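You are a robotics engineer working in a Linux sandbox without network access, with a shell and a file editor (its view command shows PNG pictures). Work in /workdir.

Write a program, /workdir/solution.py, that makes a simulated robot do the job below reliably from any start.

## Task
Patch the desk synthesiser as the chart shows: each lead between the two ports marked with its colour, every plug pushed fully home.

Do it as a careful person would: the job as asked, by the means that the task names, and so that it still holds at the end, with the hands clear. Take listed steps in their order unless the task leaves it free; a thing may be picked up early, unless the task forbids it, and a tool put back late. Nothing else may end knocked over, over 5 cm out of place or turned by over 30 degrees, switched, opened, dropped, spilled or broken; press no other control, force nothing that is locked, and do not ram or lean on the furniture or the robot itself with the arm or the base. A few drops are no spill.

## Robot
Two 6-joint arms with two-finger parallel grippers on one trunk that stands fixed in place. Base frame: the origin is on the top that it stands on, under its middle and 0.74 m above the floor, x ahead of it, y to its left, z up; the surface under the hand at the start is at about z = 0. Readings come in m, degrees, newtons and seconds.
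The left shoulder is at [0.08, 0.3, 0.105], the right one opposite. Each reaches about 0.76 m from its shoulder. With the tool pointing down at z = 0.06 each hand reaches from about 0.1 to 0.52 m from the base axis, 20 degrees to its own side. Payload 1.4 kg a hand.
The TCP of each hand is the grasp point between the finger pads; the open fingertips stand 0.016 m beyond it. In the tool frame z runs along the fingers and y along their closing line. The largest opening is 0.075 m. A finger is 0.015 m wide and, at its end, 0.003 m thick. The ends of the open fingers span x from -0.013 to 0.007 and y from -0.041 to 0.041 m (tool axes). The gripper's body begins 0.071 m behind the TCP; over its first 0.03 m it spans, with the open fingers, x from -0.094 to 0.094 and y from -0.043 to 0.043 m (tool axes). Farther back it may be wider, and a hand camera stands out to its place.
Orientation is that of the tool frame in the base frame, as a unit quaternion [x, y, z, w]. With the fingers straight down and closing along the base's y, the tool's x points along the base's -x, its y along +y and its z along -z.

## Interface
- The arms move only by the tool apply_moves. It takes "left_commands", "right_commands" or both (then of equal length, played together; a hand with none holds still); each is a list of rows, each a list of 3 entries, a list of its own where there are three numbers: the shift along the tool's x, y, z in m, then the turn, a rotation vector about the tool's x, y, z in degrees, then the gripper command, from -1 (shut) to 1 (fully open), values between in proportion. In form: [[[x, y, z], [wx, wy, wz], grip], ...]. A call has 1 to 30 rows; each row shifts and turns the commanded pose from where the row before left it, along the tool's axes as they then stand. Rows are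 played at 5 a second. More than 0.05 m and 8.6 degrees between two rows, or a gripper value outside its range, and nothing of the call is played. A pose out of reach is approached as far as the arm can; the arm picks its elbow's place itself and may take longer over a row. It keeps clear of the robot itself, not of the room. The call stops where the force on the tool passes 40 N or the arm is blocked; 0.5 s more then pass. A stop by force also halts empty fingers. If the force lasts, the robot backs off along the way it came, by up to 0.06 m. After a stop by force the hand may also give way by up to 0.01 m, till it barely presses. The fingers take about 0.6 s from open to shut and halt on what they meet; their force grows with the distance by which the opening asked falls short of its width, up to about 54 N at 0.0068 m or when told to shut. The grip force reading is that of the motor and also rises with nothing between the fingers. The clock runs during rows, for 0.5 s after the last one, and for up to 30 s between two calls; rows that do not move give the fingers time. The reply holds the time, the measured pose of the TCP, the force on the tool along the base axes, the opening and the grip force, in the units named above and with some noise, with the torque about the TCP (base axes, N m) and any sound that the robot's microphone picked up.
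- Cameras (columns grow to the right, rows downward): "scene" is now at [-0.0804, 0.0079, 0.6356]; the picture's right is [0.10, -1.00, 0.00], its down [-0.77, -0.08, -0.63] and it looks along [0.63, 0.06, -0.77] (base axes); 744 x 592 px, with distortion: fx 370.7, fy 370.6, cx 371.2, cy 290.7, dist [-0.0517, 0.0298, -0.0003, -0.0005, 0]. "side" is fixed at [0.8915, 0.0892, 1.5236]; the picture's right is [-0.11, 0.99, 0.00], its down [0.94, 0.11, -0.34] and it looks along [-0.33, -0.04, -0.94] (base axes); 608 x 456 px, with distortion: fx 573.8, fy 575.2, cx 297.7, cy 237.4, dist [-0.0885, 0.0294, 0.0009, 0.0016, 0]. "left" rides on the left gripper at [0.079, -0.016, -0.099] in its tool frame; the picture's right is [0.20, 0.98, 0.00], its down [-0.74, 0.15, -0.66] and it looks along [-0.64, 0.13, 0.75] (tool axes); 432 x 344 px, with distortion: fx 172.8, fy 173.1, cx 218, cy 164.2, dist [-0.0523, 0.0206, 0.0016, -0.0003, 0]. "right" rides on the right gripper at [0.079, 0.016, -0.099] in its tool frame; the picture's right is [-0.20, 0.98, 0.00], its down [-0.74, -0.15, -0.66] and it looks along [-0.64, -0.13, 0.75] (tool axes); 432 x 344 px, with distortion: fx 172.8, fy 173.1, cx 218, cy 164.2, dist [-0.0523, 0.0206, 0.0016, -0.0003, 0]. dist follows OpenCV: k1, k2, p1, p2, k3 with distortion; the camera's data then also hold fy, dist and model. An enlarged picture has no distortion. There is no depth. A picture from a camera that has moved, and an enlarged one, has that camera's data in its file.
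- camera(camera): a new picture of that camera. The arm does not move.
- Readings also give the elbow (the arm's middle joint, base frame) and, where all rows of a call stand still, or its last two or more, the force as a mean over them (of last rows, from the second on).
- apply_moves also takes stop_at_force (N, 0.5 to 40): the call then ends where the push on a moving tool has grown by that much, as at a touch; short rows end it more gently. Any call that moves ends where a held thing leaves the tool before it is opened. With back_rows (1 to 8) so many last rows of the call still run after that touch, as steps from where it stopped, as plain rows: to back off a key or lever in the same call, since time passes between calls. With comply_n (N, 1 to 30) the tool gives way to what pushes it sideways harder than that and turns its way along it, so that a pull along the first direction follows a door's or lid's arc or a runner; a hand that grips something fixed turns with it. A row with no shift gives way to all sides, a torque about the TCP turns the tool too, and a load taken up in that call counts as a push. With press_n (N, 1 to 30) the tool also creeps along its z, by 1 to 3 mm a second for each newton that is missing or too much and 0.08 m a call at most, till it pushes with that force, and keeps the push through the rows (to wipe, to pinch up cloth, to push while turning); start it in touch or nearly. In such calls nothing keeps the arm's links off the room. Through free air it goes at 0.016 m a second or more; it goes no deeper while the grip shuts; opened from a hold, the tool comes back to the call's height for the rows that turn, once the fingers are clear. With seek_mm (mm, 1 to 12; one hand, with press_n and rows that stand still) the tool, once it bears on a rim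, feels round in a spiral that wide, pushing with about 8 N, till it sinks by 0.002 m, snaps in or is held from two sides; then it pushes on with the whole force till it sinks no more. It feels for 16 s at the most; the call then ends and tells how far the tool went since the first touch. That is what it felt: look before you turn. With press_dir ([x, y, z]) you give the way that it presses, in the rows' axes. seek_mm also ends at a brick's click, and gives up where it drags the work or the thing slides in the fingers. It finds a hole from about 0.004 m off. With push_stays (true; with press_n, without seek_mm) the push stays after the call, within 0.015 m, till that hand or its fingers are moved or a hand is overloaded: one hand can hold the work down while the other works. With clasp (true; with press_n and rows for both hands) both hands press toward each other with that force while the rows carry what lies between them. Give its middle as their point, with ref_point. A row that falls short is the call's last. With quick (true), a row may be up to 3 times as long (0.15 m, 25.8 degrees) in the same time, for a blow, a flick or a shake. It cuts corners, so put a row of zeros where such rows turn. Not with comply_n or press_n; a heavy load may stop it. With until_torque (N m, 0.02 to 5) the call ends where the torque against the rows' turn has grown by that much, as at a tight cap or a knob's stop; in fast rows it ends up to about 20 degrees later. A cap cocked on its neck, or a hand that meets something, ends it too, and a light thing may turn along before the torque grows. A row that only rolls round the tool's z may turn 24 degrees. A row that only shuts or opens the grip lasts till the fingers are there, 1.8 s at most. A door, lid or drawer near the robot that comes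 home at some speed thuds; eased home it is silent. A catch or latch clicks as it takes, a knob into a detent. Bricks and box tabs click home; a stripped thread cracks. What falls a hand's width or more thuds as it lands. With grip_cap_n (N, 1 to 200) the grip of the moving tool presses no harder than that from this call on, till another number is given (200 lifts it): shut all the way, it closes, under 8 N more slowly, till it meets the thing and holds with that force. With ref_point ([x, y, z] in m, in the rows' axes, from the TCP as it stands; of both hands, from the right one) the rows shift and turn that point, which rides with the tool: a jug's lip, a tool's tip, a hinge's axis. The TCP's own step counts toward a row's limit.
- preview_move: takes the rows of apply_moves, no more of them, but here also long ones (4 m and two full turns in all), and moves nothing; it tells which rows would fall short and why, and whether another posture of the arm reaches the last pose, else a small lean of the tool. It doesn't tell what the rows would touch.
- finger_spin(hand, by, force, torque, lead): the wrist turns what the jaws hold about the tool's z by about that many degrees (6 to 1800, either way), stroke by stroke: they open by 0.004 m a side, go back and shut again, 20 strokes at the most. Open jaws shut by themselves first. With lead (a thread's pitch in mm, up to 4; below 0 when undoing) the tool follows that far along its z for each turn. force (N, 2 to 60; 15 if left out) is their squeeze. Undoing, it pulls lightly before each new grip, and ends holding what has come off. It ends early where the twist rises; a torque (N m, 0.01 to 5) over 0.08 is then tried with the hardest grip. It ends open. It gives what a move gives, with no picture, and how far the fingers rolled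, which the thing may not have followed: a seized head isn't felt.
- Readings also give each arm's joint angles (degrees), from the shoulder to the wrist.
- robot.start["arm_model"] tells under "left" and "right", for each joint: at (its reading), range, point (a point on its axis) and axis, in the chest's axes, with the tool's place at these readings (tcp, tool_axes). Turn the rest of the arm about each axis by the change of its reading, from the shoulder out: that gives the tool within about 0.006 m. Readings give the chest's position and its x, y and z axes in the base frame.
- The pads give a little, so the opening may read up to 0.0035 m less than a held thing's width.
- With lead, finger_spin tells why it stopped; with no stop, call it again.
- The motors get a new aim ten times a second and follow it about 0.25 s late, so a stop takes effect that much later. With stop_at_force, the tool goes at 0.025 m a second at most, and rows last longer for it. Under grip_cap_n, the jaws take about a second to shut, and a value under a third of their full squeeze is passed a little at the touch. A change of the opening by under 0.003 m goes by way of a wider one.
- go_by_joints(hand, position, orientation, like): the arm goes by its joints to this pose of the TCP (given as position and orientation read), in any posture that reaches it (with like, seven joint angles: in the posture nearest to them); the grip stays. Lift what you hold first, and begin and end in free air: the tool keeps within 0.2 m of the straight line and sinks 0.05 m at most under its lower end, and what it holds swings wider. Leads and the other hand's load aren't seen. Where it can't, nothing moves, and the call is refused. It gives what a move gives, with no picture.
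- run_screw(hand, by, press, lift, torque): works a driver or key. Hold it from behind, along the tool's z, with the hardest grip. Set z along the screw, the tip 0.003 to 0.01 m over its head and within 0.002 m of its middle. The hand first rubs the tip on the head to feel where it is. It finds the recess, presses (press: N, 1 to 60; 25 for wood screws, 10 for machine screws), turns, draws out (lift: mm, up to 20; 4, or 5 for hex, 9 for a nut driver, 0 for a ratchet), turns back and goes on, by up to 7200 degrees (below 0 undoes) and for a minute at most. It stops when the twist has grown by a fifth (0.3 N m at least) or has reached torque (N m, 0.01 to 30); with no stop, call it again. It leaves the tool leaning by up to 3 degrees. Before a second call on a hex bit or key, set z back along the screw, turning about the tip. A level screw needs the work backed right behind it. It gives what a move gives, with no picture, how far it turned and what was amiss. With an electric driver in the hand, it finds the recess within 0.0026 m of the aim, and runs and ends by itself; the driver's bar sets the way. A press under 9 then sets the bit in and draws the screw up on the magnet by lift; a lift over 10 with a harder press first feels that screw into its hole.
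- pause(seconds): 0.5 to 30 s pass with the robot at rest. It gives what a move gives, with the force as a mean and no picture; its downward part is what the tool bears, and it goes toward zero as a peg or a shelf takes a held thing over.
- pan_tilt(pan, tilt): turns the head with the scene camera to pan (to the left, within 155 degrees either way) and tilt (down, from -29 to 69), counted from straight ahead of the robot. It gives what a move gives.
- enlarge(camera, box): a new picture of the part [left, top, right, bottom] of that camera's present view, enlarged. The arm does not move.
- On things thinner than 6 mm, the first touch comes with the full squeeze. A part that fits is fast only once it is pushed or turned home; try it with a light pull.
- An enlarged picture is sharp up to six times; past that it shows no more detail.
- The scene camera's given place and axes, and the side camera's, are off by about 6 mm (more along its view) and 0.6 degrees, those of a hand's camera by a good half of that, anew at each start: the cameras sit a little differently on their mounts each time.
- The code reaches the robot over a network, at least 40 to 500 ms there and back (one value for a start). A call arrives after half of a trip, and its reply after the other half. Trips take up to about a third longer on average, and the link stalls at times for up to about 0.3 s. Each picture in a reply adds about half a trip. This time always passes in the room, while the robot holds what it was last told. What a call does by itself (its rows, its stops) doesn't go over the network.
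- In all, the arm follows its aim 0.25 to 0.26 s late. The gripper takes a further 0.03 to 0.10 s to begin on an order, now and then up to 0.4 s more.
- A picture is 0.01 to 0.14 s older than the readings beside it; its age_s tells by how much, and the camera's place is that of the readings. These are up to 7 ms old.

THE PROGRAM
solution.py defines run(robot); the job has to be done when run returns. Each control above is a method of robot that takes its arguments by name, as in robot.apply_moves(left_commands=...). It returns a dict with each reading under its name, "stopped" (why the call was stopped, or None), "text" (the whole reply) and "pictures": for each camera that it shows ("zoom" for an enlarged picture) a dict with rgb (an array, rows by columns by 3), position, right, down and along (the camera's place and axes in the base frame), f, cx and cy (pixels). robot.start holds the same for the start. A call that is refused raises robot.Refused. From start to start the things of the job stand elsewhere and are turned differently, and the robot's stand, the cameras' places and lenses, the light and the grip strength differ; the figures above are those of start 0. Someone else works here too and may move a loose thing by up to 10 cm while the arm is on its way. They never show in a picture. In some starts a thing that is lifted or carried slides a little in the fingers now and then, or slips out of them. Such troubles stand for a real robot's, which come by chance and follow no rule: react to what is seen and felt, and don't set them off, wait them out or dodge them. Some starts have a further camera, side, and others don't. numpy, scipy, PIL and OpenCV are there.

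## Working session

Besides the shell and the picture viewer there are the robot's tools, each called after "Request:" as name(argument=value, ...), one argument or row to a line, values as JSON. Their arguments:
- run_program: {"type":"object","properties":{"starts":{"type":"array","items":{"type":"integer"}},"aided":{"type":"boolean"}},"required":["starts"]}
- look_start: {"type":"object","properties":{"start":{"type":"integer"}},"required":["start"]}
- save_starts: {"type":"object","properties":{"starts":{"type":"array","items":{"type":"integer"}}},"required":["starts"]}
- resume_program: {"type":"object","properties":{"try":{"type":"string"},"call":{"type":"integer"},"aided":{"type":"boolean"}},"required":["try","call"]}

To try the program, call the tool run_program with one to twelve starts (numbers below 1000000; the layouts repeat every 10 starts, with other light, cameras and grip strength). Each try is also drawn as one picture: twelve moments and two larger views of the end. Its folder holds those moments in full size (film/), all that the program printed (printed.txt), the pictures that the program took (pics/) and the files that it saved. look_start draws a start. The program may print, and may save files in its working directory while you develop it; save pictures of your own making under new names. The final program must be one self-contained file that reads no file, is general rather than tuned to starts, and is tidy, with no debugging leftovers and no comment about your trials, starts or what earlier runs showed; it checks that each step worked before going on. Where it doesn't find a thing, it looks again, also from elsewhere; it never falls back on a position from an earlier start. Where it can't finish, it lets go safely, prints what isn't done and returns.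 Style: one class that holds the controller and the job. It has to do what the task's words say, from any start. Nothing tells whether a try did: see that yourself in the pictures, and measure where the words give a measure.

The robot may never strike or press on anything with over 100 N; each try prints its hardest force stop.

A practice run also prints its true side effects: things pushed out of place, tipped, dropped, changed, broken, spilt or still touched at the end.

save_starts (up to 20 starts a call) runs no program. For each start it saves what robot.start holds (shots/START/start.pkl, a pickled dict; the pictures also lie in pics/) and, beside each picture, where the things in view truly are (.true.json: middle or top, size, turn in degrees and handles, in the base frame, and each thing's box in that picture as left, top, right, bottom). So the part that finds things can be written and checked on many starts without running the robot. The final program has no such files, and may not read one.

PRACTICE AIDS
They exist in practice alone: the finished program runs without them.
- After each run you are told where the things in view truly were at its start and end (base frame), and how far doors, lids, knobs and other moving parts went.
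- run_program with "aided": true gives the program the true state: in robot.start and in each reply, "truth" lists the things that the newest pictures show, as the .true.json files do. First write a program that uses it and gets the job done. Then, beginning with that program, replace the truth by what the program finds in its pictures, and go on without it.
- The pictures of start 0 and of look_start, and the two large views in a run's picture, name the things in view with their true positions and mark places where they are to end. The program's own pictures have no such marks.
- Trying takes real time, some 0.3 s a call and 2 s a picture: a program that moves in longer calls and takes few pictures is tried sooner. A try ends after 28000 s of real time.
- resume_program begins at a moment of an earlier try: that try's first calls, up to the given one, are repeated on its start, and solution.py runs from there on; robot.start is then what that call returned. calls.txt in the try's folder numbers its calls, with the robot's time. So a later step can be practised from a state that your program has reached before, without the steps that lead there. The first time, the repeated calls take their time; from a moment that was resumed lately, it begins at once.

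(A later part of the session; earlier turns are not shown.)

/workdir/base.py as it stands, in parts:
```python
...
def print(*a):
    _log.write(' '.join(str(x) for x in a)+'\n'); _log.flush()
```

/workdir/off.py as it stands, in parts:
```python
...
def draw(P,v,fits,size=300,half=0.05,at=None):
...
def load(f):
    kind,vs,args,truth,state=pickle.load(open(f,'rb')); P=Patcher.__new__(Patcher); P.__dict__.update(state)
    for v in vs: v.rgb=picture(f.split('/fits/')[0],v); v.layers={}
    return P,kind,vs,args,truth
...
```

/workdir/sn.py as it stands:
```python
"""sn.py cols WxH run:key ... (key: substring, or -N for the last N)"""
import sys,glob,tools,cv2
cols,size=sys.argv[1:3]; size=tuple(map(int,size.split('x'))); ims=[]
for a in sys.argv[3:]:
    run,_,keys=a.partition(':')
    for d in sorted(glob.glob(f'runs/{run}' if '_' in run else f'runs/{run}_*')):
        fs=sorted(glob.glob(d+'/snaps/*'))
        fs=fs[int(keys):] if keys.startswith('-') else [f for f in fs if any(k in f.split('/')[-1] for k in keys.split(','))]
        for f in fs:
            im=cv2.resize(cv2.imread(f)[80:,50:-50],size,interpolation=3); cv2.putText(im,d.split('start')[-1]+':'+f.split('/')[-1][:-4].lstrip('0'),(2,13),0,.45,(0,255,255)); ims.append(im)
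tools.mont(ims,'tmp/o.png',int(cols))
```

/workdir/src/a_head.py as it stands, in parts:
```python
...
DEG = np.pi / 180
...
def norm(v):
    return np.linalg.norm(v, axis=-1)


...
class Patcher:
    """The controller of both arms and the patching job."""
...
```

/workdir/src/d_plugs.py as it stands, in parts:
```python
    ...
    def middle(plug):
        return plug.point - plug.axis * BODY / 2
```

```bash
cd /workdir; cat src/h_job.py; cat dev.py x1.py x5.py mk.sh ed.py
```

```text
    # The job

    def port_for(self, arm):
        """The port that this hand, as it holds its plug, does best to put it in."""
        def cost(port):
            return onward[port] + self.entry_cost(arm, self.upright(arm, self.hole(port) - STEADY * Z, HEADINGS), arm.held, port).min()

        onward = self.next_ports(arm.held)
        return min(onward, key=cost)

    def pick(self, ends):
        """Takes up the plug of a lead that is next in turn; a standing one is the easiest to take."""
        self.track_panel()
        choices = [plug for plug in ends if plug.port is not None and (plug.mate.port is None or not plug.home)]
        if not choices:
            self.survey(ends)
            choices = [plug for plug in ends if plug.point is not None]
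        if not choices:
            raise Setback(f"the {ends[0].colour} lead was not found")
        plug = min(choices, key=lambda plug: self.plan(plug).cost)
        plan = self.take(plug)
        if plug.mate.port is not None and plug.port == plug.goal:
            self.push(plan.arm, self.hole(plug.goal) + plan.drift)
            self.let_go(plan.arm)
            self.inspect(plug)
        else:
            self.lift(plan.arm)

    def meeting_spot(self):
        return np.array([0.4, np.clip(self.synth[1, 3] - 0.01, -0.03, 0.03), PANEL_Z + ALOFT + 0.045])

    def share(self, arm):
        """Lets the mate of the held plug hang, for the other hand to take it."""
        arm.grasp.tries += 1
        self.hang(arm, self.meeting_spot())
        self.catch(self.other(arm), arm.held.mate, self.meeting_spot())
        arm.grasp.tries = 0
        self.arms["right"].held.goal, self.arms["left"].held.goal = sorted(self.wanted[arm.held.colour])
        self.sight_held(self.other(arm))

    def line_up(self):
        """Brings both held plugs upright side by side, one of them over its port; returns that one's arm."""
        lower, upper = sorted(self.arms.values(), key=lambda arm: self.tip(arm)[2])
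        self.hover(upper, self.tip(lower) + 0.11 * upper.side * Y)
        shifts = {hand: self.hole(self.port_for(arm)) - self.tip(arm) for hand, arm in self.arms.items()}
        first = min(shifts, key=lambda hand: abs(shifts[hand][1]))
        for arm in sorted(self.arms.values(), key=lambda arm: -arm.side * shifts[first][1]):
            self.hover(arm, self.tip(arm) + shifts[first])
        return self.arms[first]

    def insert(self, arm):
        """Puts the held plug home in its port, or part of the way into that or another one to be taken anew."""
        plug = arm.held
        arm.grasp.tries += 1
        self.sight_held(arm)
        self.push(arm, self.enter(arm, self.port_for(arm)))
        self.let_go(arm)
        self.inspect(plug)

    def advance(self, ends):
        """Does the next step with a lead, whichever that is for what the hands hold."""
        holding = [arm for arm in self.arms.values() if arm.held]
        awkward = [arm for arm in holding if arm.grasp.tries > 1 or not 0 < self.slant(arm) < 67 * DEG]
        if not holding:
            self.pick(ends)
        elif len(holding) == 2 and awkward:
            self.hand_over(awkward[0], self.other(awkward[0]), self.meeting_spot())
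        elif len(holding) == 2:
            self.insert(self.line_up())
        elif holding[0].held.mate.port is None and holding[0].grasp.tries < 3:
            self.share(holding[0])
        elif awkward:
            self.set_down(holding[0])
        else:
            self.insert(holding[0])

    def recover(self, ends):
        """After a setback, notes which plugs are lost, raises those still held and draws the other hands back."""
        for arm in self.arms.values():
            if arm.held and self.opening(arm) < 0.009:
                arm.held.point = None if arm.held.port is None else arm.held.point
                arm.held = None
        for arm in self.arms.values():
            with contextlib.suppress(Setback):
                if not arm.held or arm.held.port is not None:
                    self.let_go(arm)
                elif self.tip(arm)[2] < ALOFT:
                    self.glide(arm, self.raised(arm, self.tool(arm), 0, PANEL_Z + ALOFT - self.tip(arm)[2]))
        for plug in ends:
            if plug.port is not None:
                self.inspect(plug)

    def patch(self, colour):
        """Works at one lead till both its plugs are home, or else lays it down."""
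        ends, setbacks = [plug for plug in self.plugs if plug.colour == colour], 0
        for _ in range(40):
            if setbacks > 7 or all(plug.home for plug in ends):
                break
            try:
                self.advance(ends)
            except Setback as setback:
                self.note(setback)
                setbacks += 1
                self.recover(ends)
        for arm in self.arms.values():
            if arm.held:
                with contextlib.suppress(Setback):
                    self.set_down(arm)
                with contextlib.suppress(Setback):
                    self.let_go(arm)

    def note(self, setback):
        print(f"Setback: {setback}.")

    def work(self):
        """Patches all leads, looks them over and mends what is amiss; says what remains undone."""
        try:
            self.prepare()
            for _ in range(3):
                for colour in self.lead_order():
                    self.patch(colour)
                self.track_panel()
                for plug in self.plugs:
                    if plug.port is not None:
                        self.inspect(plug)
                if all(plug.home for plug in self.plugs):
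                    break
        except Setback as setback:
            self.note(setback)
        undone = sorted({plug.colour for plug in self.plugs if not plug.home}) if self.plugs else list(COLOURS)
        print(f"Not patched: {', '.join(undone)}." if undone else "All leads are patched.")


def run(robot):
    Patcher(robot).work()


import pickle as _pk, time as _time, os as _os, traceback as _tb
np.set_printoptions(precision=4,suppress=True,linewidth=250)
_log=open('log.txt','w'); _t0=_time.time()
def log(*a):
    _log.write(' '.join(str(x) for x in a)+'\n'); _log.flush()
_limit=[1e9]
class _Spy:
    def __init__(s,r): s.r=r; s.start=r.start; s.Refused=r.Refused; s.n=0; s.truth=None
    def __getattr__(s,k):
        def f(**kw):
            if _time.time()-_t0>_limit[0]: raise RuntimeError('late')
            out=getattr(s.r,k)(**kw); s.n+=1
            if out.get('truth'): s.truth=out['truth']
            if k=='apply_moves':
                extra=[l for l in out['text'].split('\n') if l.strip() and not l.startswith(('left_','right_','chest','head','time','stops so far')) and 'allow a turn' not in l]
                if extra: log('      TEXT',s.n,extra)
            return out
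        return f
def _truth(self,colour,near=None):
    t=[x for x in self.robot.truth or [] if x['name']==colour+' patch plug']
    if near is not None: t=sorted(t,key=lambda x:norm(np.array(x['centre'])-near))[:1]
    return [(list(map(float,x['centre'])),x.get('tilt')) for x in t]
def _wrap(name,after=None,before=None):
    f=getattr(Patcher,name,None)
    if f is None: return
    def g(self,*a,**k):
        if before: before(self,*a,**k)
        r=f(self,*a,**k)
        if after: after(self,r,*a,**k)
        return r
    setattr(Patcher,name,g)
def _short(x):
    if isinstance(x,list): return x[0].colour
    if hasattr(x,'hand'): return x.hand
    if hasattr(x,'mate'): return f'{x.colour}@{x.point} ax {None if x.axis is None else x.axis.round(2)} port {x.port}'
    if isinstance(x,float): return round(x/DEG)
    return x
def _stamp(self): return '[#%d t%.0f r%.0f]'%(self.robot.n,self.reading['time'],_time.time()-_t0)
for _n in ('calibrate','study_chart','enter','seat','push','survey','hand_over','set_down','let_go','take','advance','hang','catch','hover','line_up','insert'):
    _wrap(_n,before=lambda self,*a,_n=_n,**k: log(_stamp(self),_n,*map(_short,a)))
def _looked(self,v,*a): v.n=self.robot.n; v.sig=int((v.rgb*255).round().astype(int).sum())
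_wrap('look',_looked)
_wrap('register',lambda self,r,v,*a: log('      reg',v.n,r,(1000*((v.frame-v.f0)@[0,0,.125,1])[:3]).round(1)),lambda self,v,*a: setattr(v,'f0',v.frame))
_wrap('read_chart',lambda self,r,v: (log('chart',v.n,r,self.wanted,None if self.chart is None else (self.chart[:3,3],self.chart[0,1]/DEG)),_dump(self,'chart',[v],None)))
_os.makedirs('fits',exist_ok=True)
def _state(self): return {k:v for k,v in self.__dict__.items() if k not in('robot','reading','lenses','marks')}
def _dump(self,kind,views,args):
    vs=[SimpleNamespace(**{k:x for k,x in v.__dict__.items() if k not in('rgb','layers')}) for v in views]
    _dump.k=getattr(_dump,'k',0)+1
    _pk.dump((kind,vs,args,self.robot.truth,_state(self)),open('fits/%04d_%s_%d.pkl'%(self.robot.n,kind,_dump.k),'wb'))
def _fit(f): return f'c {f.point-0.004*f.axis} ax {f.axis.round(2)} tilt {np.degrees(np.arccos(-f.axis[2])):.0f} dr {(f.drift*1000).round(1)} sc {f.body:.2f} {f.shaft:.2f}'
_depth=[0]
def _edge(self,f,views,colour,point,axis,ties=(),*a,**k):
    if not _depth[0]:
        log('      fit',[v.n for v in views],_fit(f),_truth(self,colour,f.point)); _dump(self,'fit',views,(colour,point,axis,ties,[f]))
_wrap('edge_fit',_edge)
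def _spotted(self,f,view,colour,resting):
    _depth[0]=0; log('      ray',view.n,colour,_fit(f),_truth(self,colour,f.point)); _dump(self,'ray',[view],(colour,resting,[f]))
_wrap('fit_on_ray',_spotted,lambda *a: _depth.__setitem__(0,1))
def _refitted(self,f,views,plug):
    _depth[0]=0; log('      refit',[v.n for v in views],_fit(f),_truth(self,plug.colour,f.point)); _dump(self,'refit',views,(plug,[f]))
_wrap('refit',_refitted,lambda *a: _depth.__setitem__(0,1))
_wrap('plan',lambda self,r,plug: log('    plan',_short(plug),'goal',plug.goal,'->',r.arm.hand,'slant %.0f angle %.0f cost %.1f'%(r.slant/DEG,r.angle/DEG,r.cost)))
_wrap('gauge',lambda self,r,plug: log('    gauge',self.robot.n,plug.colour,plug.port,plug.home,'h %.1f sc %.2f'%(r[0]*1000,r[1]),_truth(self,plug.colour,plug.point)))
_wrap('bear',lambda self,r,arm,goal,F: log('        bear',self.robot.n,F,'tip',(1000*(self.tip(arm)-PANEL_Z*Z)).round(1),'F',self.reading[arm.hand+'_ft_force']))
_wrap('sight_held',lambda self,r,arm,*a: log('      held',(1000*self.middle(arm.grasp)).round(1),'slant %.1f skew %.1f'%(np.arctan2(arm.grasp.axis[0],arm.grasp.axis[2])/DEG,arm.grasp.axis[1]/DEG),'' if not a else ('miss',(1000*(self.tip(arm)-r)).round(1)),arm.grasp.shown,'q',(self.joints(arm)/DEG).round()))
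def _steered(self,r,arm,now,goal,*a):
    T=self.tool(arm); h=arm.hand
    log('        steer',self.robot.n,(1000*(goal-now)[:3,3]).round(1),'moved',(1000*(T-self._was)[:3,3]).round(1),'lag',((self.solve(arm,arm.command)-self.joints(arm))/DEG).round(1),'F',self.reading[h+'_ft_force'])
_wrap('steer',_steered,lambda self,arm,*a: setattr(self,'_was',self.tool(arm)))
_wrap('set_fingers',lambda self,r,arm,*a,**k: log('      fingers',self.robot.n,a,self.opening(arm),self.reading[arm.hand+'_grasp_force']))
def save(self,name):
    d=dict(self.__dict__); d.pop('robot'); _pk.dump(d,open(f'state_{name}.pkl','wb')); log(_stamp(self),'SAVED',name)
def restore(robot,path):
    P=Patcher.__new__(Patcher); P.__dict__.update(_pk.load(open(path,'rb'))); P.robot=_Spy(robot)
    return P
Patcher.note=lambda self,s: log(_stamp(self),'SETBACK',s)
def _snap(self,*a):
    _snap.k=getattr(_snap,'k',0)+1; save(self,'%d'%self.robot.n)
_wrap('advance',before=_snap)

_os.makedirs('snaps',exist_ok=True)
def snap(self,tag,at=None,r=0.2):
    v=self.look('scene',self.synth[:3,3]+0.12*Z if at is None else at,r)
    cv2.imwrite('snaps/%04d_%s.jpg'%(self.robot.n,tag),(v.rgb[...,::-1]*255).astype('u1'))
def snapping(*names):
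    for n in names: _wrap(n,lambda self,*a,n=n,**k: snap(self,n))
_wrap('dip',lambda self,r,*a: log('      dip',r))
_wrap('travel',lambda self,r,arm,goal: log('        travel',self.robot.n,arm.hand,(goal/DEG).round(),'span %.3f'%self.span(arm,self.tool(arm)),'open',self.opening(arm)))
def _hung(self,f,views,colour,spot,steps):
    _depth[0]=0; arm=self.arms[views[0].camera]
    log('      hanging',[v.n for v in views],_fit(f),_truth(self,colour,f.point),'off',(1000*(self.middle(f)+f.drift*[1,0,1]-out_of(self.tool(arm),PINCH))*[1,-arm.side,1]).round()); _dump(self,'hang',views,(colour,spot,[f]))
_wrap('spot_hanging',_hung,lambda *a: _depth.__setitem__(0,1))
_fails=[0,2]
def _note(self,s):
    log(_stamp(self),'SETBACK',s); snap(self,'setback'); _fails[0]+=1
    if _fails[0]>=_fails[1]: raise RuntimeError('enough')
Patcher.note=_note
def run(robot):
  try:
    _fails[1]=7
    P=Patcher(_Spy(robot))
    _wrap('prepare',lambda self,r:(save(self,'prep'),log('synth',self.synth[:3,3],self.synth[1,0]/DEG,[a.errors[9:11] for a in self.arms.values()])))
    snapping('catch','hand_over','enter','let_go')
    _limit[0]=4200
    P.work()
    log('all' if all(p.home for p in P.plugs) else 'not done',_stamp(P))
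  except Exception: log(_tb.format_exc())
def head(P,tilt):
    P.reading=P.robot.pan_tilt(pan=0,tilt=tilt); P.lenses["scene"]=P.robot.camera(camera="scene")["pictures"]["scene"]
def run(robot):
  try:
    P=restore(robot,'/workdir/runs/028_start0/state_238.pkl')
    head(P,25)
    giver,taker=P.arms['left'],P.arms['right']; spot=P.meeting_spot()
    def s(t):
        snap(P,t,spot+[-0.03,0,0.17],0.22); snap(P,t+'c',out_of(P.tool(taker),np.array([-0.04,0,-0.05])),0.1)
    s('0')
    aside = spot + [-0.02, 0.09 * giver.side, 0.1]
    P.play(giver, [P.levelled(giver, aside, 100 * DEG, -20 * DEG)], 0.025); s('1')
    q=P.levelled(taker, spot + DROP * Z); q0=P.joints(taker)
    P.play(taker, [(q+q0)/2], 0.025); s('2')
    P.play(taker, [q], 0.025); s('3')
    P.play(giver, [P.levelled(giver, spot + 0.045 * Z, 108 * DEG, -20 * DEG)], 0.02); s('4')
    P.set_fingers(giver, 0.06); giver.held=None
    P.glide(giver, shifted(P.tool(giver), [-0.03, 0.08 * giver.side, -0.02]), 0.006); s('5')
  except Exception: log(_tb.format_exc())
#!/bin/bash
cd /workdir; cat src/[a-z]_*.py dev.py $1 > solution.py; python3 -m py_compile solution.py && echo built
import re,glob
def rep(old,new,n=1):
    hits=[f for f in sorted(glob.glob('/workdir/src/[a-z]_*.py')) if old in open(f).read()]
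    assert hits,('missing',old[:70])
    assert n==0 or sum(open(f).read().count(old) for f in hits)==n,('count',old[:70])
    for f in hits:
        s=open(f).read(); open(f,'w').write(s.replace(old,new))
def meth(name,new):
    """replace a whole method"""
    for f in sorted(glob.glob('/workdir/src/[a-z]_*.py')):
        s=open(f).read()
        m=re.search(r'(    @staticmethod\n)?    def '+name+r'\(.*?(?=^    (def|@|#) ?|^def |\Z)',s,re.S|re.M)
        if m and (m.start()==0 or s[m.start()-1]=='\n'):
            open(f,'w').write(s[:m.start()]+(new.strip('\n')+'\n\n' if new.strip() else '')+s[m.end():]); return
    raise Exception('no '+name)
```

```bash
cd /workdir; sed -i 's/state_238/state_239/' x5.py; ./mk.sh x5.py
```

```text
built
```

Request:
resume_program(
  try="028_start0",
  call=239,
  aided=true,
)

```text
start 0: the program ran to its end; ended at 471 s after 20 calls; force stops 0; side effects: dm lead white a is still touched; dm lead white is still touched; dm lead white b does not stay where it was left; picture: runs/030_start0/film.png
truly, at the start (base frame, m): green synthesiser lead middle [0.339, -0.416, 0.003]; green patch plug middle [0.451, -0.425, 0.007], turned 63.0 degrees; green patch plug middle [0.435, -0.47, 0.007], turned -102.0 degrees; red synthesiser lead middle [0.518, -0.301, 0.012]; red patch plug middle [0.494, -0.192, 0.016], turned 136.0 degrees; red patch plug middle [0.542, -0.192, 0.016], turned 34.0 degrees; yellow synthesiser lead middle [0.398, -0.301, 0.012]; yellow patch plug middle [0.374, -0.192, 0.016], turned 134.0 degrees; yellow patch plug middle [0.422, -0.192, 0.016], turned 49.0 degrees; blue synthesiser lead middle [0.518, 0.341, 0.012]; blue patch plug middle [0.542, 0.232, 0.016], turned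 -33.0 degrees; blue patch plug middle [0.494, 0.232, 0.016], turned -132.0 degrees; white synthesiser lead middle [0.208, 0.456, 0.003]; white patch plug middle [0.283, 0.539, 0.007], turned 102.0 degrees; white patch plug middle [0.311, 0.5, 0.007], turned -30.0 degrees; orange synthesiser lead middle [0.398, 0.341, 0.012]
truly, at the end (base frame, m): green synthesiser lead middle [0.339, -0.416, 0.003]; green patch plug middle [0.451, -0.425, 0.007], turned 63.0 degrees; green patch plug middle [0.435, -0.47, 0.007], turned -102.0 degrees; red synthesiser lead middle [0.518, -0.301, 0.012]; red patch plug middle [0.494, -0.192, 0.016], turned 136.0 degrees; red patch plug middle [0.542, -0.192, 0.016], turned 34.0 degrees; yellow synthesiser lead middle [0.398, -0.301, 0.012]; yellow patch plug middle [0.374, -0.192, 0.016], turned 134.0 degrees; yellow patch plug middle [0.422, -0.192, 0.016], turned 49.0 degrees; blue synthesiser lead middle [0.418, 0.09, 0.086]; blue patch plug middle [0.451, 0.136, 0.059], turned -65.0 degrees; blue patch plug middle [0.451, 0.078, 0.059], turned -50.0 degrees; white synthesiser lead middle [0.35, 0.037, 0.47]; white patch plug middle [0.459, -0.004, 0.574], turned -129.0 degrees; white patch plug middle [0.338, 0.047, 0.293], turned 70.0 degrees; orange synthesiser lead middle [0.398, 0.341, 0.012]
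```

```bash
cd /workdir; python3 sn.py 4 440x350 030:-12
```

```text
(no output)
```

View /workdir/tmp/o.png

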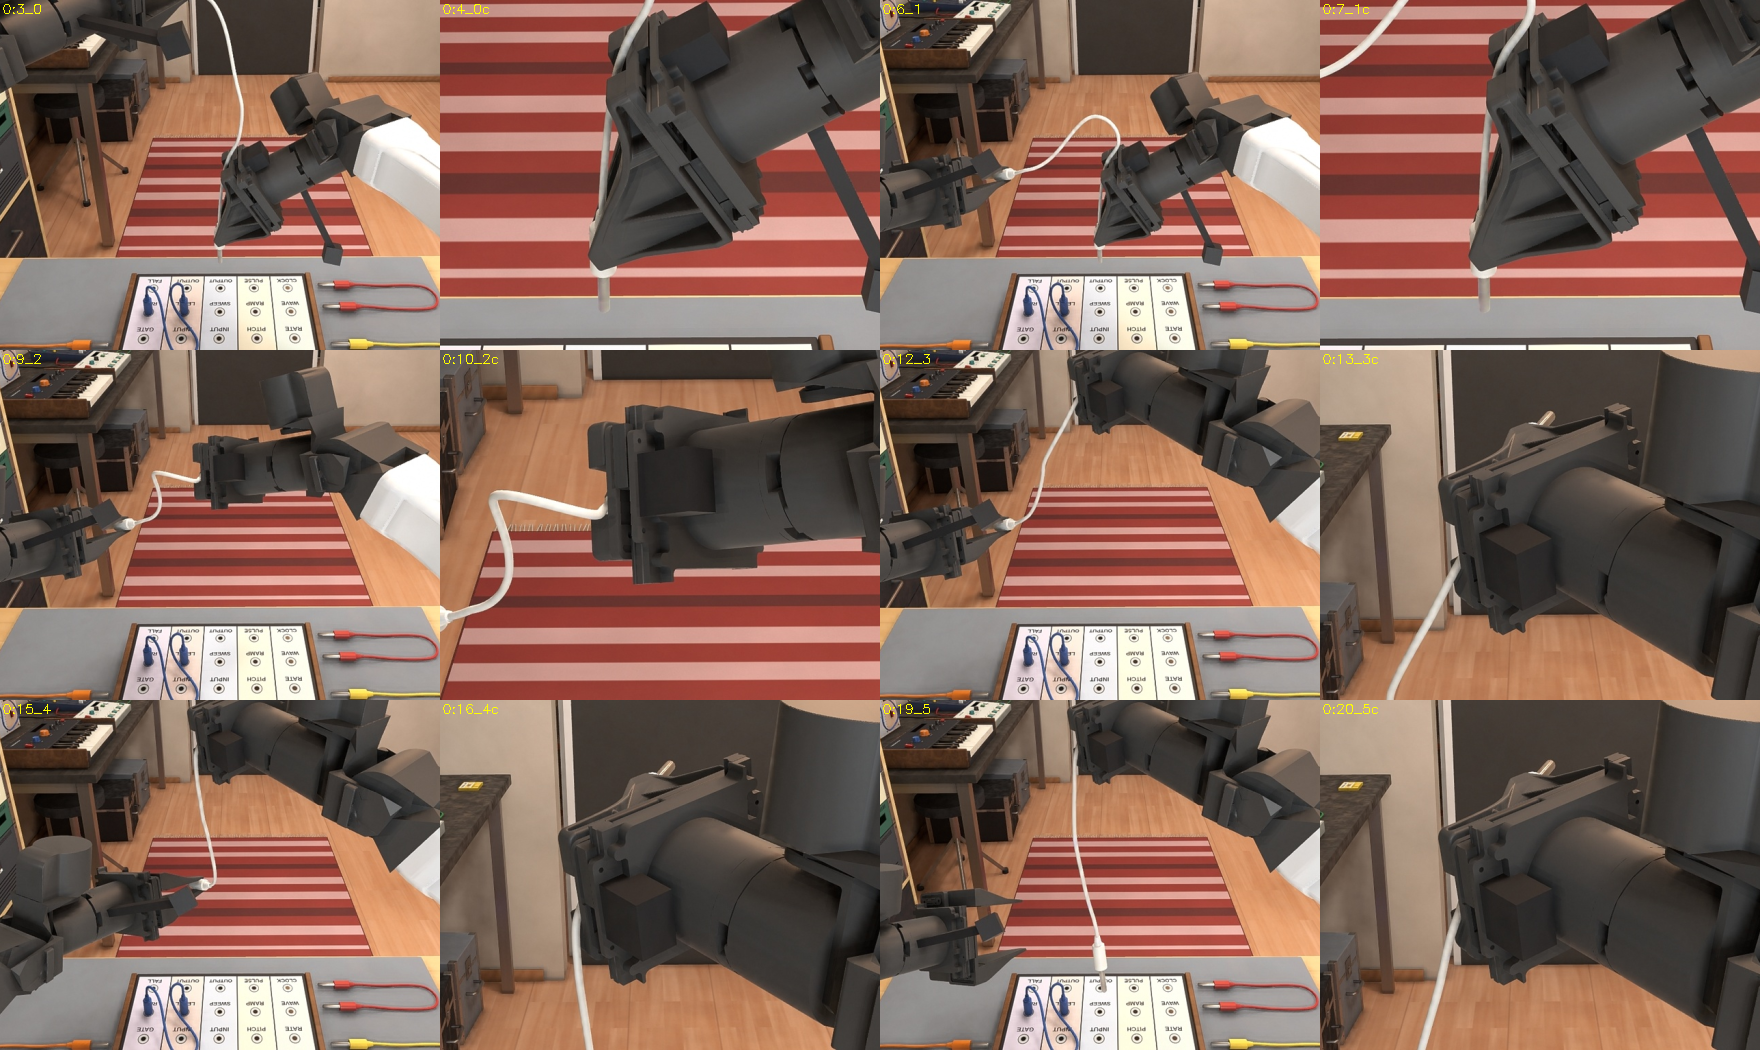

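```bash
cd /workdir; cp -r src src_v4; cat off.py h13.py fake.py lg.py part.sh; ls runs/028_start0/fits | sed 's/.*_\(.*\)_.*/\1/' | sort | uniq -c; du -sh runs; df -h . | tail -1
```

```text
"""offline helpers"""
import numpy as np, cv2, pickle, glob, json, time, os, tools
np.set_printoptions(precision=4,suppress=True,linewidth=170)
exec(''.join(open(f).read() for f in sorted(glob.glob('/workdir/src/[a-z]_*.py'))))
class Fake:
    def __init__(s,st): s.start=pickle.load(open(f'/workdir/shots/{st}/start.pkl','rb'))
def mkview(P,cam,p,frame=None,hands=()):
    return SimpleNamespace(camera=cam,frame=P.camera_pose(p) if frame is None else frame,rgb=p['rgb'].astype('f4')/255,f=p['f'],centre=np.array([p['cx'],p['cy']]),layers={},hands=list(hands))
def draw(P,v,fits,size=300,half=0.05,at=None):
    c=project(v,fits[0].point if at is None else at); r=half*v.f/max(into(v.frame,fits[0].point if at is None else at)[2],.03); k=size/2/r
    M=np.array([[k,0,size/2-k*c[0]],[0,k,size/2-k*c[1]]])
    im=cv2.warpAffine((v.rgb[...,::-1]*255).astype('u1'),M,(size,size),flags=2)
    for f in fits:
        pl,_,_=P.outline(f.point,f.axis,v.frame[:3,3])
        for u,h in zip(project(v,pl),P.hidden(v,pl)):
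            cv2.circle(im,tuple(np.clip((M@[*u,1]*16),-1e6,1e6).astype(int)),16,(255,255,0) if h else (255,0,255),-1,16,4)
    if fits and hasattr(fits[0],'body'): cv2.putText(im,'%.2f %.2f'%(fits[0].body,fits[0].shaft),(2,14),0,.5,(0,255,255))
    return im
_pics={}
def picture(run,v):
    if run not in _pics:
        _pics[run]=[(f[:-5]+'.png',json.load(open(f))) for f in sorted(glob.glob(run+'/pics/*zoom.json'))]
    c=[f for f,j in _pics[run] if abs(j['f']-v.f)<.06 and abs(j['cx']-v.centre[0])<.06 and abs(j['cy']-v.centre[1])<.06]
    if len(c)>1 and hasattr(v,'sig'): c=[f for f in c if abs(int(cv2.imread(f).astype(int).sum())-v.sig)<50] or c
    return cv2.imread(c[-1])[...,::-1].astype('f4')/255
def load(f):
    kind,vs,args,truth,state=pickle.load(open(f,'rb')); P=Patcher.__new__(Patcher); P.__dict__.update(state)
    for v in vs: v.rgb=picture(f.split('/fits/')[0],v); v.layers={}
    return P,kind,vs,args,truth
def state(f):
    P=Patcher.__new__(Patcher); P.__dict__.update(pickle.load(open(f,'rb'))); return P
def put(P,arm,q,opening=None):
    T=P.chain(arm,q)[0]; arm.command=T; P.reading=dict(P.reading)
    P.reading[arm.hand+'_position']=T[:3,3]; P.reading[arm.hand+'_orientation']=Rotation.from_matrix(T[:3,:3]).as_quat()
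    if opening is not None: P.reading[arm.hand+'_gripper_width']=opening
from off import *
import sys
rows=[]
for d in sorted(glob.glob('runs/028_*')):
    last=-99
    for f in sorted(glob.glob(d+'/fits/*hang*')):
        n=int(f.split('/')[-1][:4]); kind,vs,args,truth,st=pickle.load(open(f,'rb'))
        P=Patcher.__new__(Patcher); P.__dict__.update(st); colour,spot,(fit,)=args
        if abs(spot[2]-0.25)>1e-6: continue
        t=sorted([x for x in truth if x['name']==colour+' patch plug'],key=lambda x:x['centre'][2])
        if not t: continue
        H=next(a for a in P.arms.values() if a.held); T=next(T for a,T,o in vs[0].hands if a.hand==H.hand)
        print(d[-1],n,colour[:3],H.hand[0],'sl %4.0f'%(P.slant(H)/DEG),'off',(1000*(t[0]['centre']-spot)*[1,H.side,1]).round(),'tilt',t[0]['tilt'],'held',(1000*(t[-1]['centre']-out_of(T,H.grasp.point-.004*H.grasp.axis))).round() if len(t)>1 else '',t[-1]['tilt'],'ax',(T[:3,:3]@H.grasp.axis).round(2),'sc %.2f'%fit.score,H.grasp.tries)
"""my own stand-in robot on the rough cable model; sight is replaced by the model's state"""
from cab import *
import sys,traceback
class Refused(Exception): pass
class Bot:
    Refused=Refused
    def __init__(s,P): s.P=P; s.t=0; s.n=0; s.T={h:P.read_pose(a) for h,a in P.arms.items()}; s.open={'left':.03,'right':.03}; s.ims=[]; s.worst={}; s.film=0; s.last=0
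    def world(s,leads):
        s.W=World(s.P,leads); s.W.open=s.open
        for h in s.T: s.W.place(h,s.T[h])
    def read(s,text=''):
        r=dict(time=s.t,stopped=None,text=text)
        for h,T in s.T.items():
            r[h+'_position']=T[:3,3]; r[h+'_orientation']=Rotation.from_matrix(T[:3,:3]).as_quat(); r[h+'_gripper_width']=s.open[h]-.0013*(h in s.W.held)
        return r
    def shot(s,label): s.ims.append(s.W.draw(430,label+' %.0f'%s.t,yr=s.yr))
    def pause(s,seconds): s.W.wait(seconds); s.t+=seconds; return s.read()
    def apply_moves(s,**k):
        h=next(x for x in HANDS if x+'_commands' in k); W=s.W; s.n+=1; P=s.P; arm=P.arms[h]
        for sh,rv,g in k[h+'_commands']:
            assert norm(sh)<=.05 and norm(rv)<=8.6,(sh,rv)
            s.T[h]=s.T[h]@twist(np.r_[sh,np.array(rv)*DEG]); want=(g+1)*.0375
            if h in W.held and want>.015:
                n=W.held.pop(h)[0]; F=W.frame(n)
                if not (F[2,0]<-.95 and F[2,3]<PANEL_Z+SHAFT-.003): W.fix(n,False)
            if h not in W.held:
                if want<.014<s.open[h]:
                    for n in [c+e for c in W.names for e in '01']:
                        F=W.frame(n); d=into(s.T[h],F[:3,3]-.014*F[:3,0])-PINCH
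                        if norm(d*[1,.4,1])<.008:
                            W.grab(h,shifted(s.T[h],d[1]*s.T[h][:3,1]),n); want=.014
                s.open[h]=want
            W.move(h,s.T[h],.2); s.t+=.2
            q=P.solve(arm,s.T[h]); P.reading=s.read()
            for key,v in (('limit',min((q-JOINT_LOW).min(),(JOINT_HIGH-q).min())/DEG),('gap',1000*P.clearance(arm,q,s.open[h],arm.held,True)),('hands',1000*s.apart()),('brush',-1000*P.brush(arm,q)),('pull',-s.pull())):
                s.worst[key]=min(s.worst.get(key,999),round(float(v),1))
            if s.film and s.t-s.last>s.film: s.last=s.t; s.shot('')
        W.wait(.8); s.t+=.8
        snap=h in W.held and W.frame(W.held[h][0])[2,0]<-.95 and W.frame(W.held[h][0])[2,3]<PANEL_Z+.0008
        return s.read('snap'*bool(snap))
    def pull(s):
        mujoco.mj_rnePostConstraint(s.W.m,s.W.d); return max(norm(s.W.d.body(n+'s10').cfrc_int[3:]) for n in s.W.names)
    def apart(s):
        P=s.P; B=[]
        for h,a in P.arms.items():
            b=P.hand_balls(a,s.open[h],False); L=P.chain(a,P.solve(a,s.T[h]))[1]
            B.append(np.r_[np.c_[out_of(s.T[h],b[:,:3]),b[:,3]],np.c_[np.r_[np.linspace(L[2],L[3],8),np.linspace(L[3],L[4],3)],np.full(11,.04)]])
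        return (cdist(B[0][:,:3],B[1][:,:3])-B[0][:,3:]-B[1][:,3]).min()
class Sim(Patcher):
    def true_fit(s,colour,near):
        F=min((s.robot.W.frame(colour[0]+e) for e in '01'),key=lambda F:norm(F[:3,3]-near))
        return SimpleNamespace(point=F[:3,3],axis=F[:3,0],drift=0*X,score=.7*(norm(F[:3,3]-near)<.06))
    def look(s,camera,*a): s.robot.pause(.5); return SimpleNamespace(frame=s.camera_frame(camera))
    def register(s,*a): return 20
    def track_panel(s): pass
    def refit(s,views,plug): return s.true_fit(plug.colour,plug.point)
    def spot_hanging(s,views,colour,point,steps):
        f=s.true_fit(colour,point)
        if s.loud: print('    hanging',(1000*(f.point-point)).round(),f.axis.round(2))
        return f
    def survey(s,loose):
        colour=loose[0].colour
        Fs=[s.robot.W.frame(colour[0]+e) for e in '01' if not s.robot.W.d.eq_active[s.robot.W.m.equality('w'+colour[0]+e).id]]
        for p,F in zip([p for p in s.plugs if p.colour==colour and p.port is None],Fs): p.point,p.axis=F[:3,3],F[:3,0]
    def sight_held(s,arm,hole=None):
        if arm.hand not in s.robot.W.held: raise Setback('not in the fingers')
        G=s.robot.W.held[arm.hand][1]; arm.grasp.point,arm.grasp.axis,arm.grasp.shown=G[:3,3],G[:3,0],True; return hole
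    def gauge(s,plug): return s.true_fit(plug.colour,plug.point).point[2]-PANEL_Z,.6
    def bear(s,arm,goal,force): s.play(arm,[s.joints_for(arm,shifted(goal,-np.sign(force)*.0004*Z))],.005,2*DEG)
    def note(s,setback):
        print('SETBACK',setback); s.robot.shot('setback'); s.fails-=1
        if s.fails<0: raise RuntimeError
def watch(name,pic=True):
    f=getattr(Sim,name)
    def g(s,*a,**k):
        r=f(s,*a,**k); b=s.robot; arm=a[0] if a and hasattr(a[0],'hand') else getattr(r,'arm',None)
        if s.loud or b.worst.get('pull',0)<-1 or b.worst.get('hands',99)<10 or b.worst.get('brush',0)<-6 or b.worst.get('limit',9)<-1:
            print('  %-7s'%name,arm and arm.hand[0],a[1] if name=='enter' else '','t%.0f'%b.t,arm and arm.held and 'slant %.0f'%(s.slant(arm)/DEG),arm and (s.joints(arm)/DEG).round().astype(int),' '.join('%s %.1f'%x for x in b.worst.items()))
        b.worst={}
        if pic: b.shot(name)
        return r
    setattr(Sim,name,g)
def make(f='runs/018_start3/state_19.pkl',loud=True):
    P=state(f); P.__class__=Sim; P.loud=loud; P.fails=1
    for a in P.arms.values(): a.errors[:]=0; a.held=None; a.grip=0.; put(P,a,np.array([0,-12,82,70,0,0])*DEG)
    for p in P.plugs: p.port=p.goal=p.point=None; p.home=False
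    P.robot=Bot(P); P.robot.yr=(.45,-.45); return P
def mat_leads(P):
    return {c:(out_of(P.synth,np.array([x,y,-.039])),-np.sign(y)*P.synth[:3,1],np.sign(y)) for c,x,y in (('r',.042,-.208),('y',-.078,-.208),('b',.042,.208),('o',-.078,.208))}
if __name__=='__main__':
    for n in ('take','lift','hang','catch','hover','enter','push','hand_over','let_go'): watch(n,n not in('take','push','lift'))
    P=make(); c=sys.argv[1]; P.robot.world({c[0]:mat_leads(P)[c[0]]}); t0=time.time()
    try: P.patch(c)
    except Exception: traceback.print_exc()
    print(time.time()-t0); sheet(P.robot.ims,4)
"""one-line story of each try"""
import sys,glob,re
short={'does not go into its port':'noentry','does not keep still':'notstill','is not between the fingers':'missed','does not show':'noshow','is no longer where it was':'gone','sits too askew in the fingers':'askew','lies where no hand can take it':'notake','has slipped from':'SLIP','ports do not show':'nopanel','was not found':'notfound','come out':'stuck'}
for d in sorted(glob.glob(f'runs/{sys.argv[1]}'+('' if '_' in sys.argv[1] else '*')),key=lambda d:int(d.split('start')[-1])):
    out=[]; L=open(d+'/log.txt').read().split('\n'); lastt=''; col=''
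    for l in L:
        m=re.match(r'\[#(\d+) t(\d+) r(\d+)\] (\w+) ?(.*)',l)
        if m:
            k=m[4]; last=m
            if k=='advance' and m[5]!=col: col=m[5]; out.append('\n  '+col)
            if k=='take': out.append('%sT'%m[1])
            elif k=='enter': out.append('%sE%s%s'%(m[1],m[5][0],m[5].split()[1]))
            elif k in('catch','hand_over','set_down'): out.append(m[1]+k[0].upper())
            elif k=='SETBACK': out.append('%s!%s'%(m[1],next((v for s,v in short.items() if s in m[5]),m[5][4:90])))
        elif 'gauge' in l and 'File' not in l and 'self.' not in l:
            w=l.split()
            if w[4][0]=='F' or float(w[6])>1 or float(w[8])<.3: out.append('(%s%s %s %s)'%(w[4][0],w[3],w[6],w[8][1:]))
        elif 'TEXT' in l and "['heard: snap']" not in l:
            t=re.sub(r'\d+','',l)[:40]
            if t!=lastt: out.append('<%s>'%l.strip()[5:80])
            lastt=t
        elif re.match(r'\w*(Error|Refused)',l) or l.startswith('not done') or l.startswith('all '): out.append(l[:100])
    print(d[9:],'t',last[2],'r',last[3],' '.join(out))
#!/bin/bash
# part.sh run from to [width]
awk -v a=$2 -v b=$3 '/^\[#/{n=substr($1,3)+0} n>=a && n<b' runs/$1/log.txt | grep -v -E "SAVED|advance" | sed -e 's/  */ /g' -e 's/array//g' -e 's/\[ /[/g' -e 's/ \]/]/g' | cut -c1-${4:-150}
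      1 chart
     70 fit
     44 hang
     16 ray
      8 refit
13G	runs
/dev/vda        252G   14G   68G  18% /
```

```bash
cd /workdir; cat > h14.py <<'E'
from off import *
import sys
ims=[]
for f in sorted(glob.glob('runs/02[5-8]_*/fits/*_ray_*')+glob.glob('runs/02[5-8]_*/fits/*_refit_*')):
    kind,vs,args,truth,st=pickle.load(open(f,'rb'))
    colour=args[0] if kind=='ray' else args[0].colour
    fit=args[-1][0]
    if not truth or colour=='orange': continue
    t=sorted([x for x in truth if x['name']==colour+' patch plug'],key=lambda x:norm(x['centre']-fit.point))
    if not t: continue
    t=t[0]; d=norm(t['centre']-Patcher.middle(fit))
    if d>0.04: continue
    if len(ims)==0: print(t); ims.append(0)
    yaw=t.get('yaw',t.get('turn'))
    print(f[5:8],f.split('start')[1][:18],colour,kind,vs[0].camera,'d %.0f'%(d*1000),'head %.0f'%(np.arctan2(fit.axis[1],fit.axis[0])/DEG),yaw,t['tilt'],'%.2f %.2f'%(fit.body,fit.shaft)) if colour=='white' else 0
E
python3 h14.py | cut -c1-200 | head -70
```

```text
{'name': 'blue patch plug', 'centre': [0.415, 0.018, 0.237], 'size': [0.014, 0.014, 0.068], 'yaw': -62.0, 'tilt': 1, 'foot_top_z': [0.202, 0.271]}
027 11/fits/0217_ray_2 white ray scene d 7 head -29 38.0 90 0.86 0.74
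027 11/fits/0218_ray_2 white ray scene d 7 head -29 -95.0 90 0.86 0.73
027 11/fits/0221_refit white refit left d 8 head -29 -95.0 90 0.87 0.71
027 2/fits/0251_ray_33 white ray scene d 20 head -16 50.0 90 0.81 0.78
027 2/fits/0252_ray_34 white ray scene d 20 head -16 -82.0 90 0.80 0.76
027 2/fits/0256_refit_ white refit left d 20 head -16 50.0 90 0.78 0.74
027 7/fits/0270_ray_35 white ray scene d 11 head -14 -79.0 90 0.65 0.54
027 7/fits/0271_ray_36 white ray scene d 11 head -14 53.0 90 0.66 0.79
027 7/fits/0274_refit_ white refit left d 11 head -14 -79.0 90 0.66 0.74
027 9/fits/0302_ray_40 white ray scene d 9 head -17 49.0 90 0.75 0.71
027 9/fits/0303_ray_41 white ray scene d 10 head -17 -83.0 90 0.73 0.73
027 9/fits/0307_refit_ white refit left d 10 head -20 49.0 90 0.53 0.54
028 0/fits/0207_ray_21 white ray scene d 9 head 36 -30.0 90 0.85 0.65
028 0/fits/0208_ray_22 white ray scene d 9 head -144 102.0 90 0.75 0.67
028 0/fits/0211_refit_ white refit left d 9 head 36 -30.0 90 0.74 0.68
028 2/fits/0241_ray_24 white ray scene d 20 head -16 50.0 90 0.81 0.77
028 2/fits/0242_ray_25 white ray scene d 20 head -16 -82.0 90 0.79 0.75
028 2/fits/0245_refit_ white refit left d 20 head -16 50.0 90 0.83 0.74
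028 3/fits/0222_ray_25 white ray scene d 20 head 16 -50.0 90 0.62 0.50
028 3/fits/0229_refit_ white refit left d 10 head 16 -50.0 90 0.71 0.64
028 3/fits/0232_refit_ white refit left d 11 head 16 -50.0 90 0.71 0.64
028 4/fits/0230_ray_24 white ray scene d 12 head -19 49.0 90 0.77 0.77
028 4/fits/0231_ray_25 white ray scene d 12 head -18 -84.0 90 0.76 0.78
028 4/fits/0234_refit_ white refit left d 12 head -18 49.0 90 0.77 0.74
028 4/fits/0624_ray_63 white ray scene d 10 head 100 10.0 90 0.86 0.74
028 4/fits/0625_ray_64 white ray scene d 16 head 127 39.0 89 0.79 0.73
028 4/fits/0628_refit_ white refit left d 16 head 127 39.0 89 0.74 0.66
028 5/fits/0223_ray_23 white ray scene d 14 head -171 63.0 90 0.67 0.70
028 5/fits/0224_ray_24 white ray scene d 12 head -175 -70.0 90 0.63 0.68
028 5/fits/0227_refit_ white refit left d 11 head 176 63.0 90 0.58 0.62
028 5/fits/0230_refit_ white refit left d 16 head 178 63.0 90 0.40 0.61
028 5/fits/0275_ray_30 white ray scene d 11 head 176 -102.0 90 0.63 0.79
028 5/fits/0276_ray_31 white ray scene d 16 head -74 -156.0 94 0.61 0.62
028 5/fits/0279_refit_ white refit left d 16 head -78 -156.0 94 0.70 0.55
028 6/fits/0234_ray_23 white ray scene d 14 head -23 43.0 90 0.74 0.74
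028 6/fits/0235_ray_24 white ray scene d 14 head -23 -90.0 90 0.73 0.75
028 6/fits/0238_refit_ white refit left d 14 head -23 43.0 90 0.80 0.72
028 7/fits/0218_ray_24 white ray scene d 14 head 180 -79.0 90 0.55 0.61
028 7/fits/0219_ray_25 white ray scene d 11 head -14 53.0 90 0.65 0.79
028 7/fits/0222_refit_ white refit left d 13 head 174 -79.0 90 0.51 0.61
028 7/fits/0267_ray_30 white ray scene d 16 head -134 -40.0 90 0.60 0.67
028 7/fits/0268_ray_31 white ray scene d 13 head -1 -91.0 90 0.73 0.63
028 7/fits/0271_refit_ white refit left d 15 head -132 -40.0 90 0.64 0.62
028 7/fits/0319_ray_36 white ray scene d 6 head -79 140.0 77 0.71 0.69
028 7/fits/0320_ray_37 white ray scene d 35 head -153 115.0 80 0.51 0.68
028 7/fits/0323_refit_ white refit left d 22 head -150 115.0 80 0.50 0.72
028 8/fits/0226_ray_23 white ray scene d 3 head -18 -83.0 90 0.75 0.75
028 8/fits/0227_ray_24 white ray scene d 3 head 165 49.0 90 0.65 0.60
028 8/fits/0230_refit_ white refit left d 3 head -18 -83.0 90 0.76 0.74
028 8/fits/0447_ray_64 white ray scene d 14 head -110 -9.0 84 0.76 0.59
028 8/fits/0448_ray_65 white ray scene d 5 head -48 46.0 82 0.80 0.67
028 8/fits/0451_refit_ white refit right d 4 head -49 46.0 82 0.80 0.63
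028 9/fits/0237_ray_23 white ray scene d 9 head -17 49.0 90 0.75 0.69
028 9/fits/0238_ray_24 white ray scene d 10 head -17 -83.0 90 0.74 0.72
028 9/fits/0241_refit_ white refit left d 9 head -17 49.0 90 0.67 0.69
```

```bash
cd /workdir; cat > h14.py <<'E'
from off import *
import sys
ims=[]
for f in ['028_start5/fits/0223','028_start5/fits/0224','028_start5/fits/0275','028_start7/fits/0218','028_start7/fits/0267','028_start8/fits/0227','028_start3/fits/0222','028_start0/fits/0207','028_start6/fits/0234','028_start5/fits/0227_refit','028_start7/fits/0222_refit','028_start7/fits/0271_refit']:
    f=glob.glob('runs/'+f+('_ray*' if 'ref' not in f else '*'))[0]
    P,kind,vs,args,truth=load(f)
    ims.append(draw(P,vs[0],args[-1],330,0.06))
cv2.imwrite('tmp/o.png',np.vstack([np.hstack(ims[i:i+4]) for i in (0,4,8)]))
E
python3 h14.py
```

```text
(no output)
```

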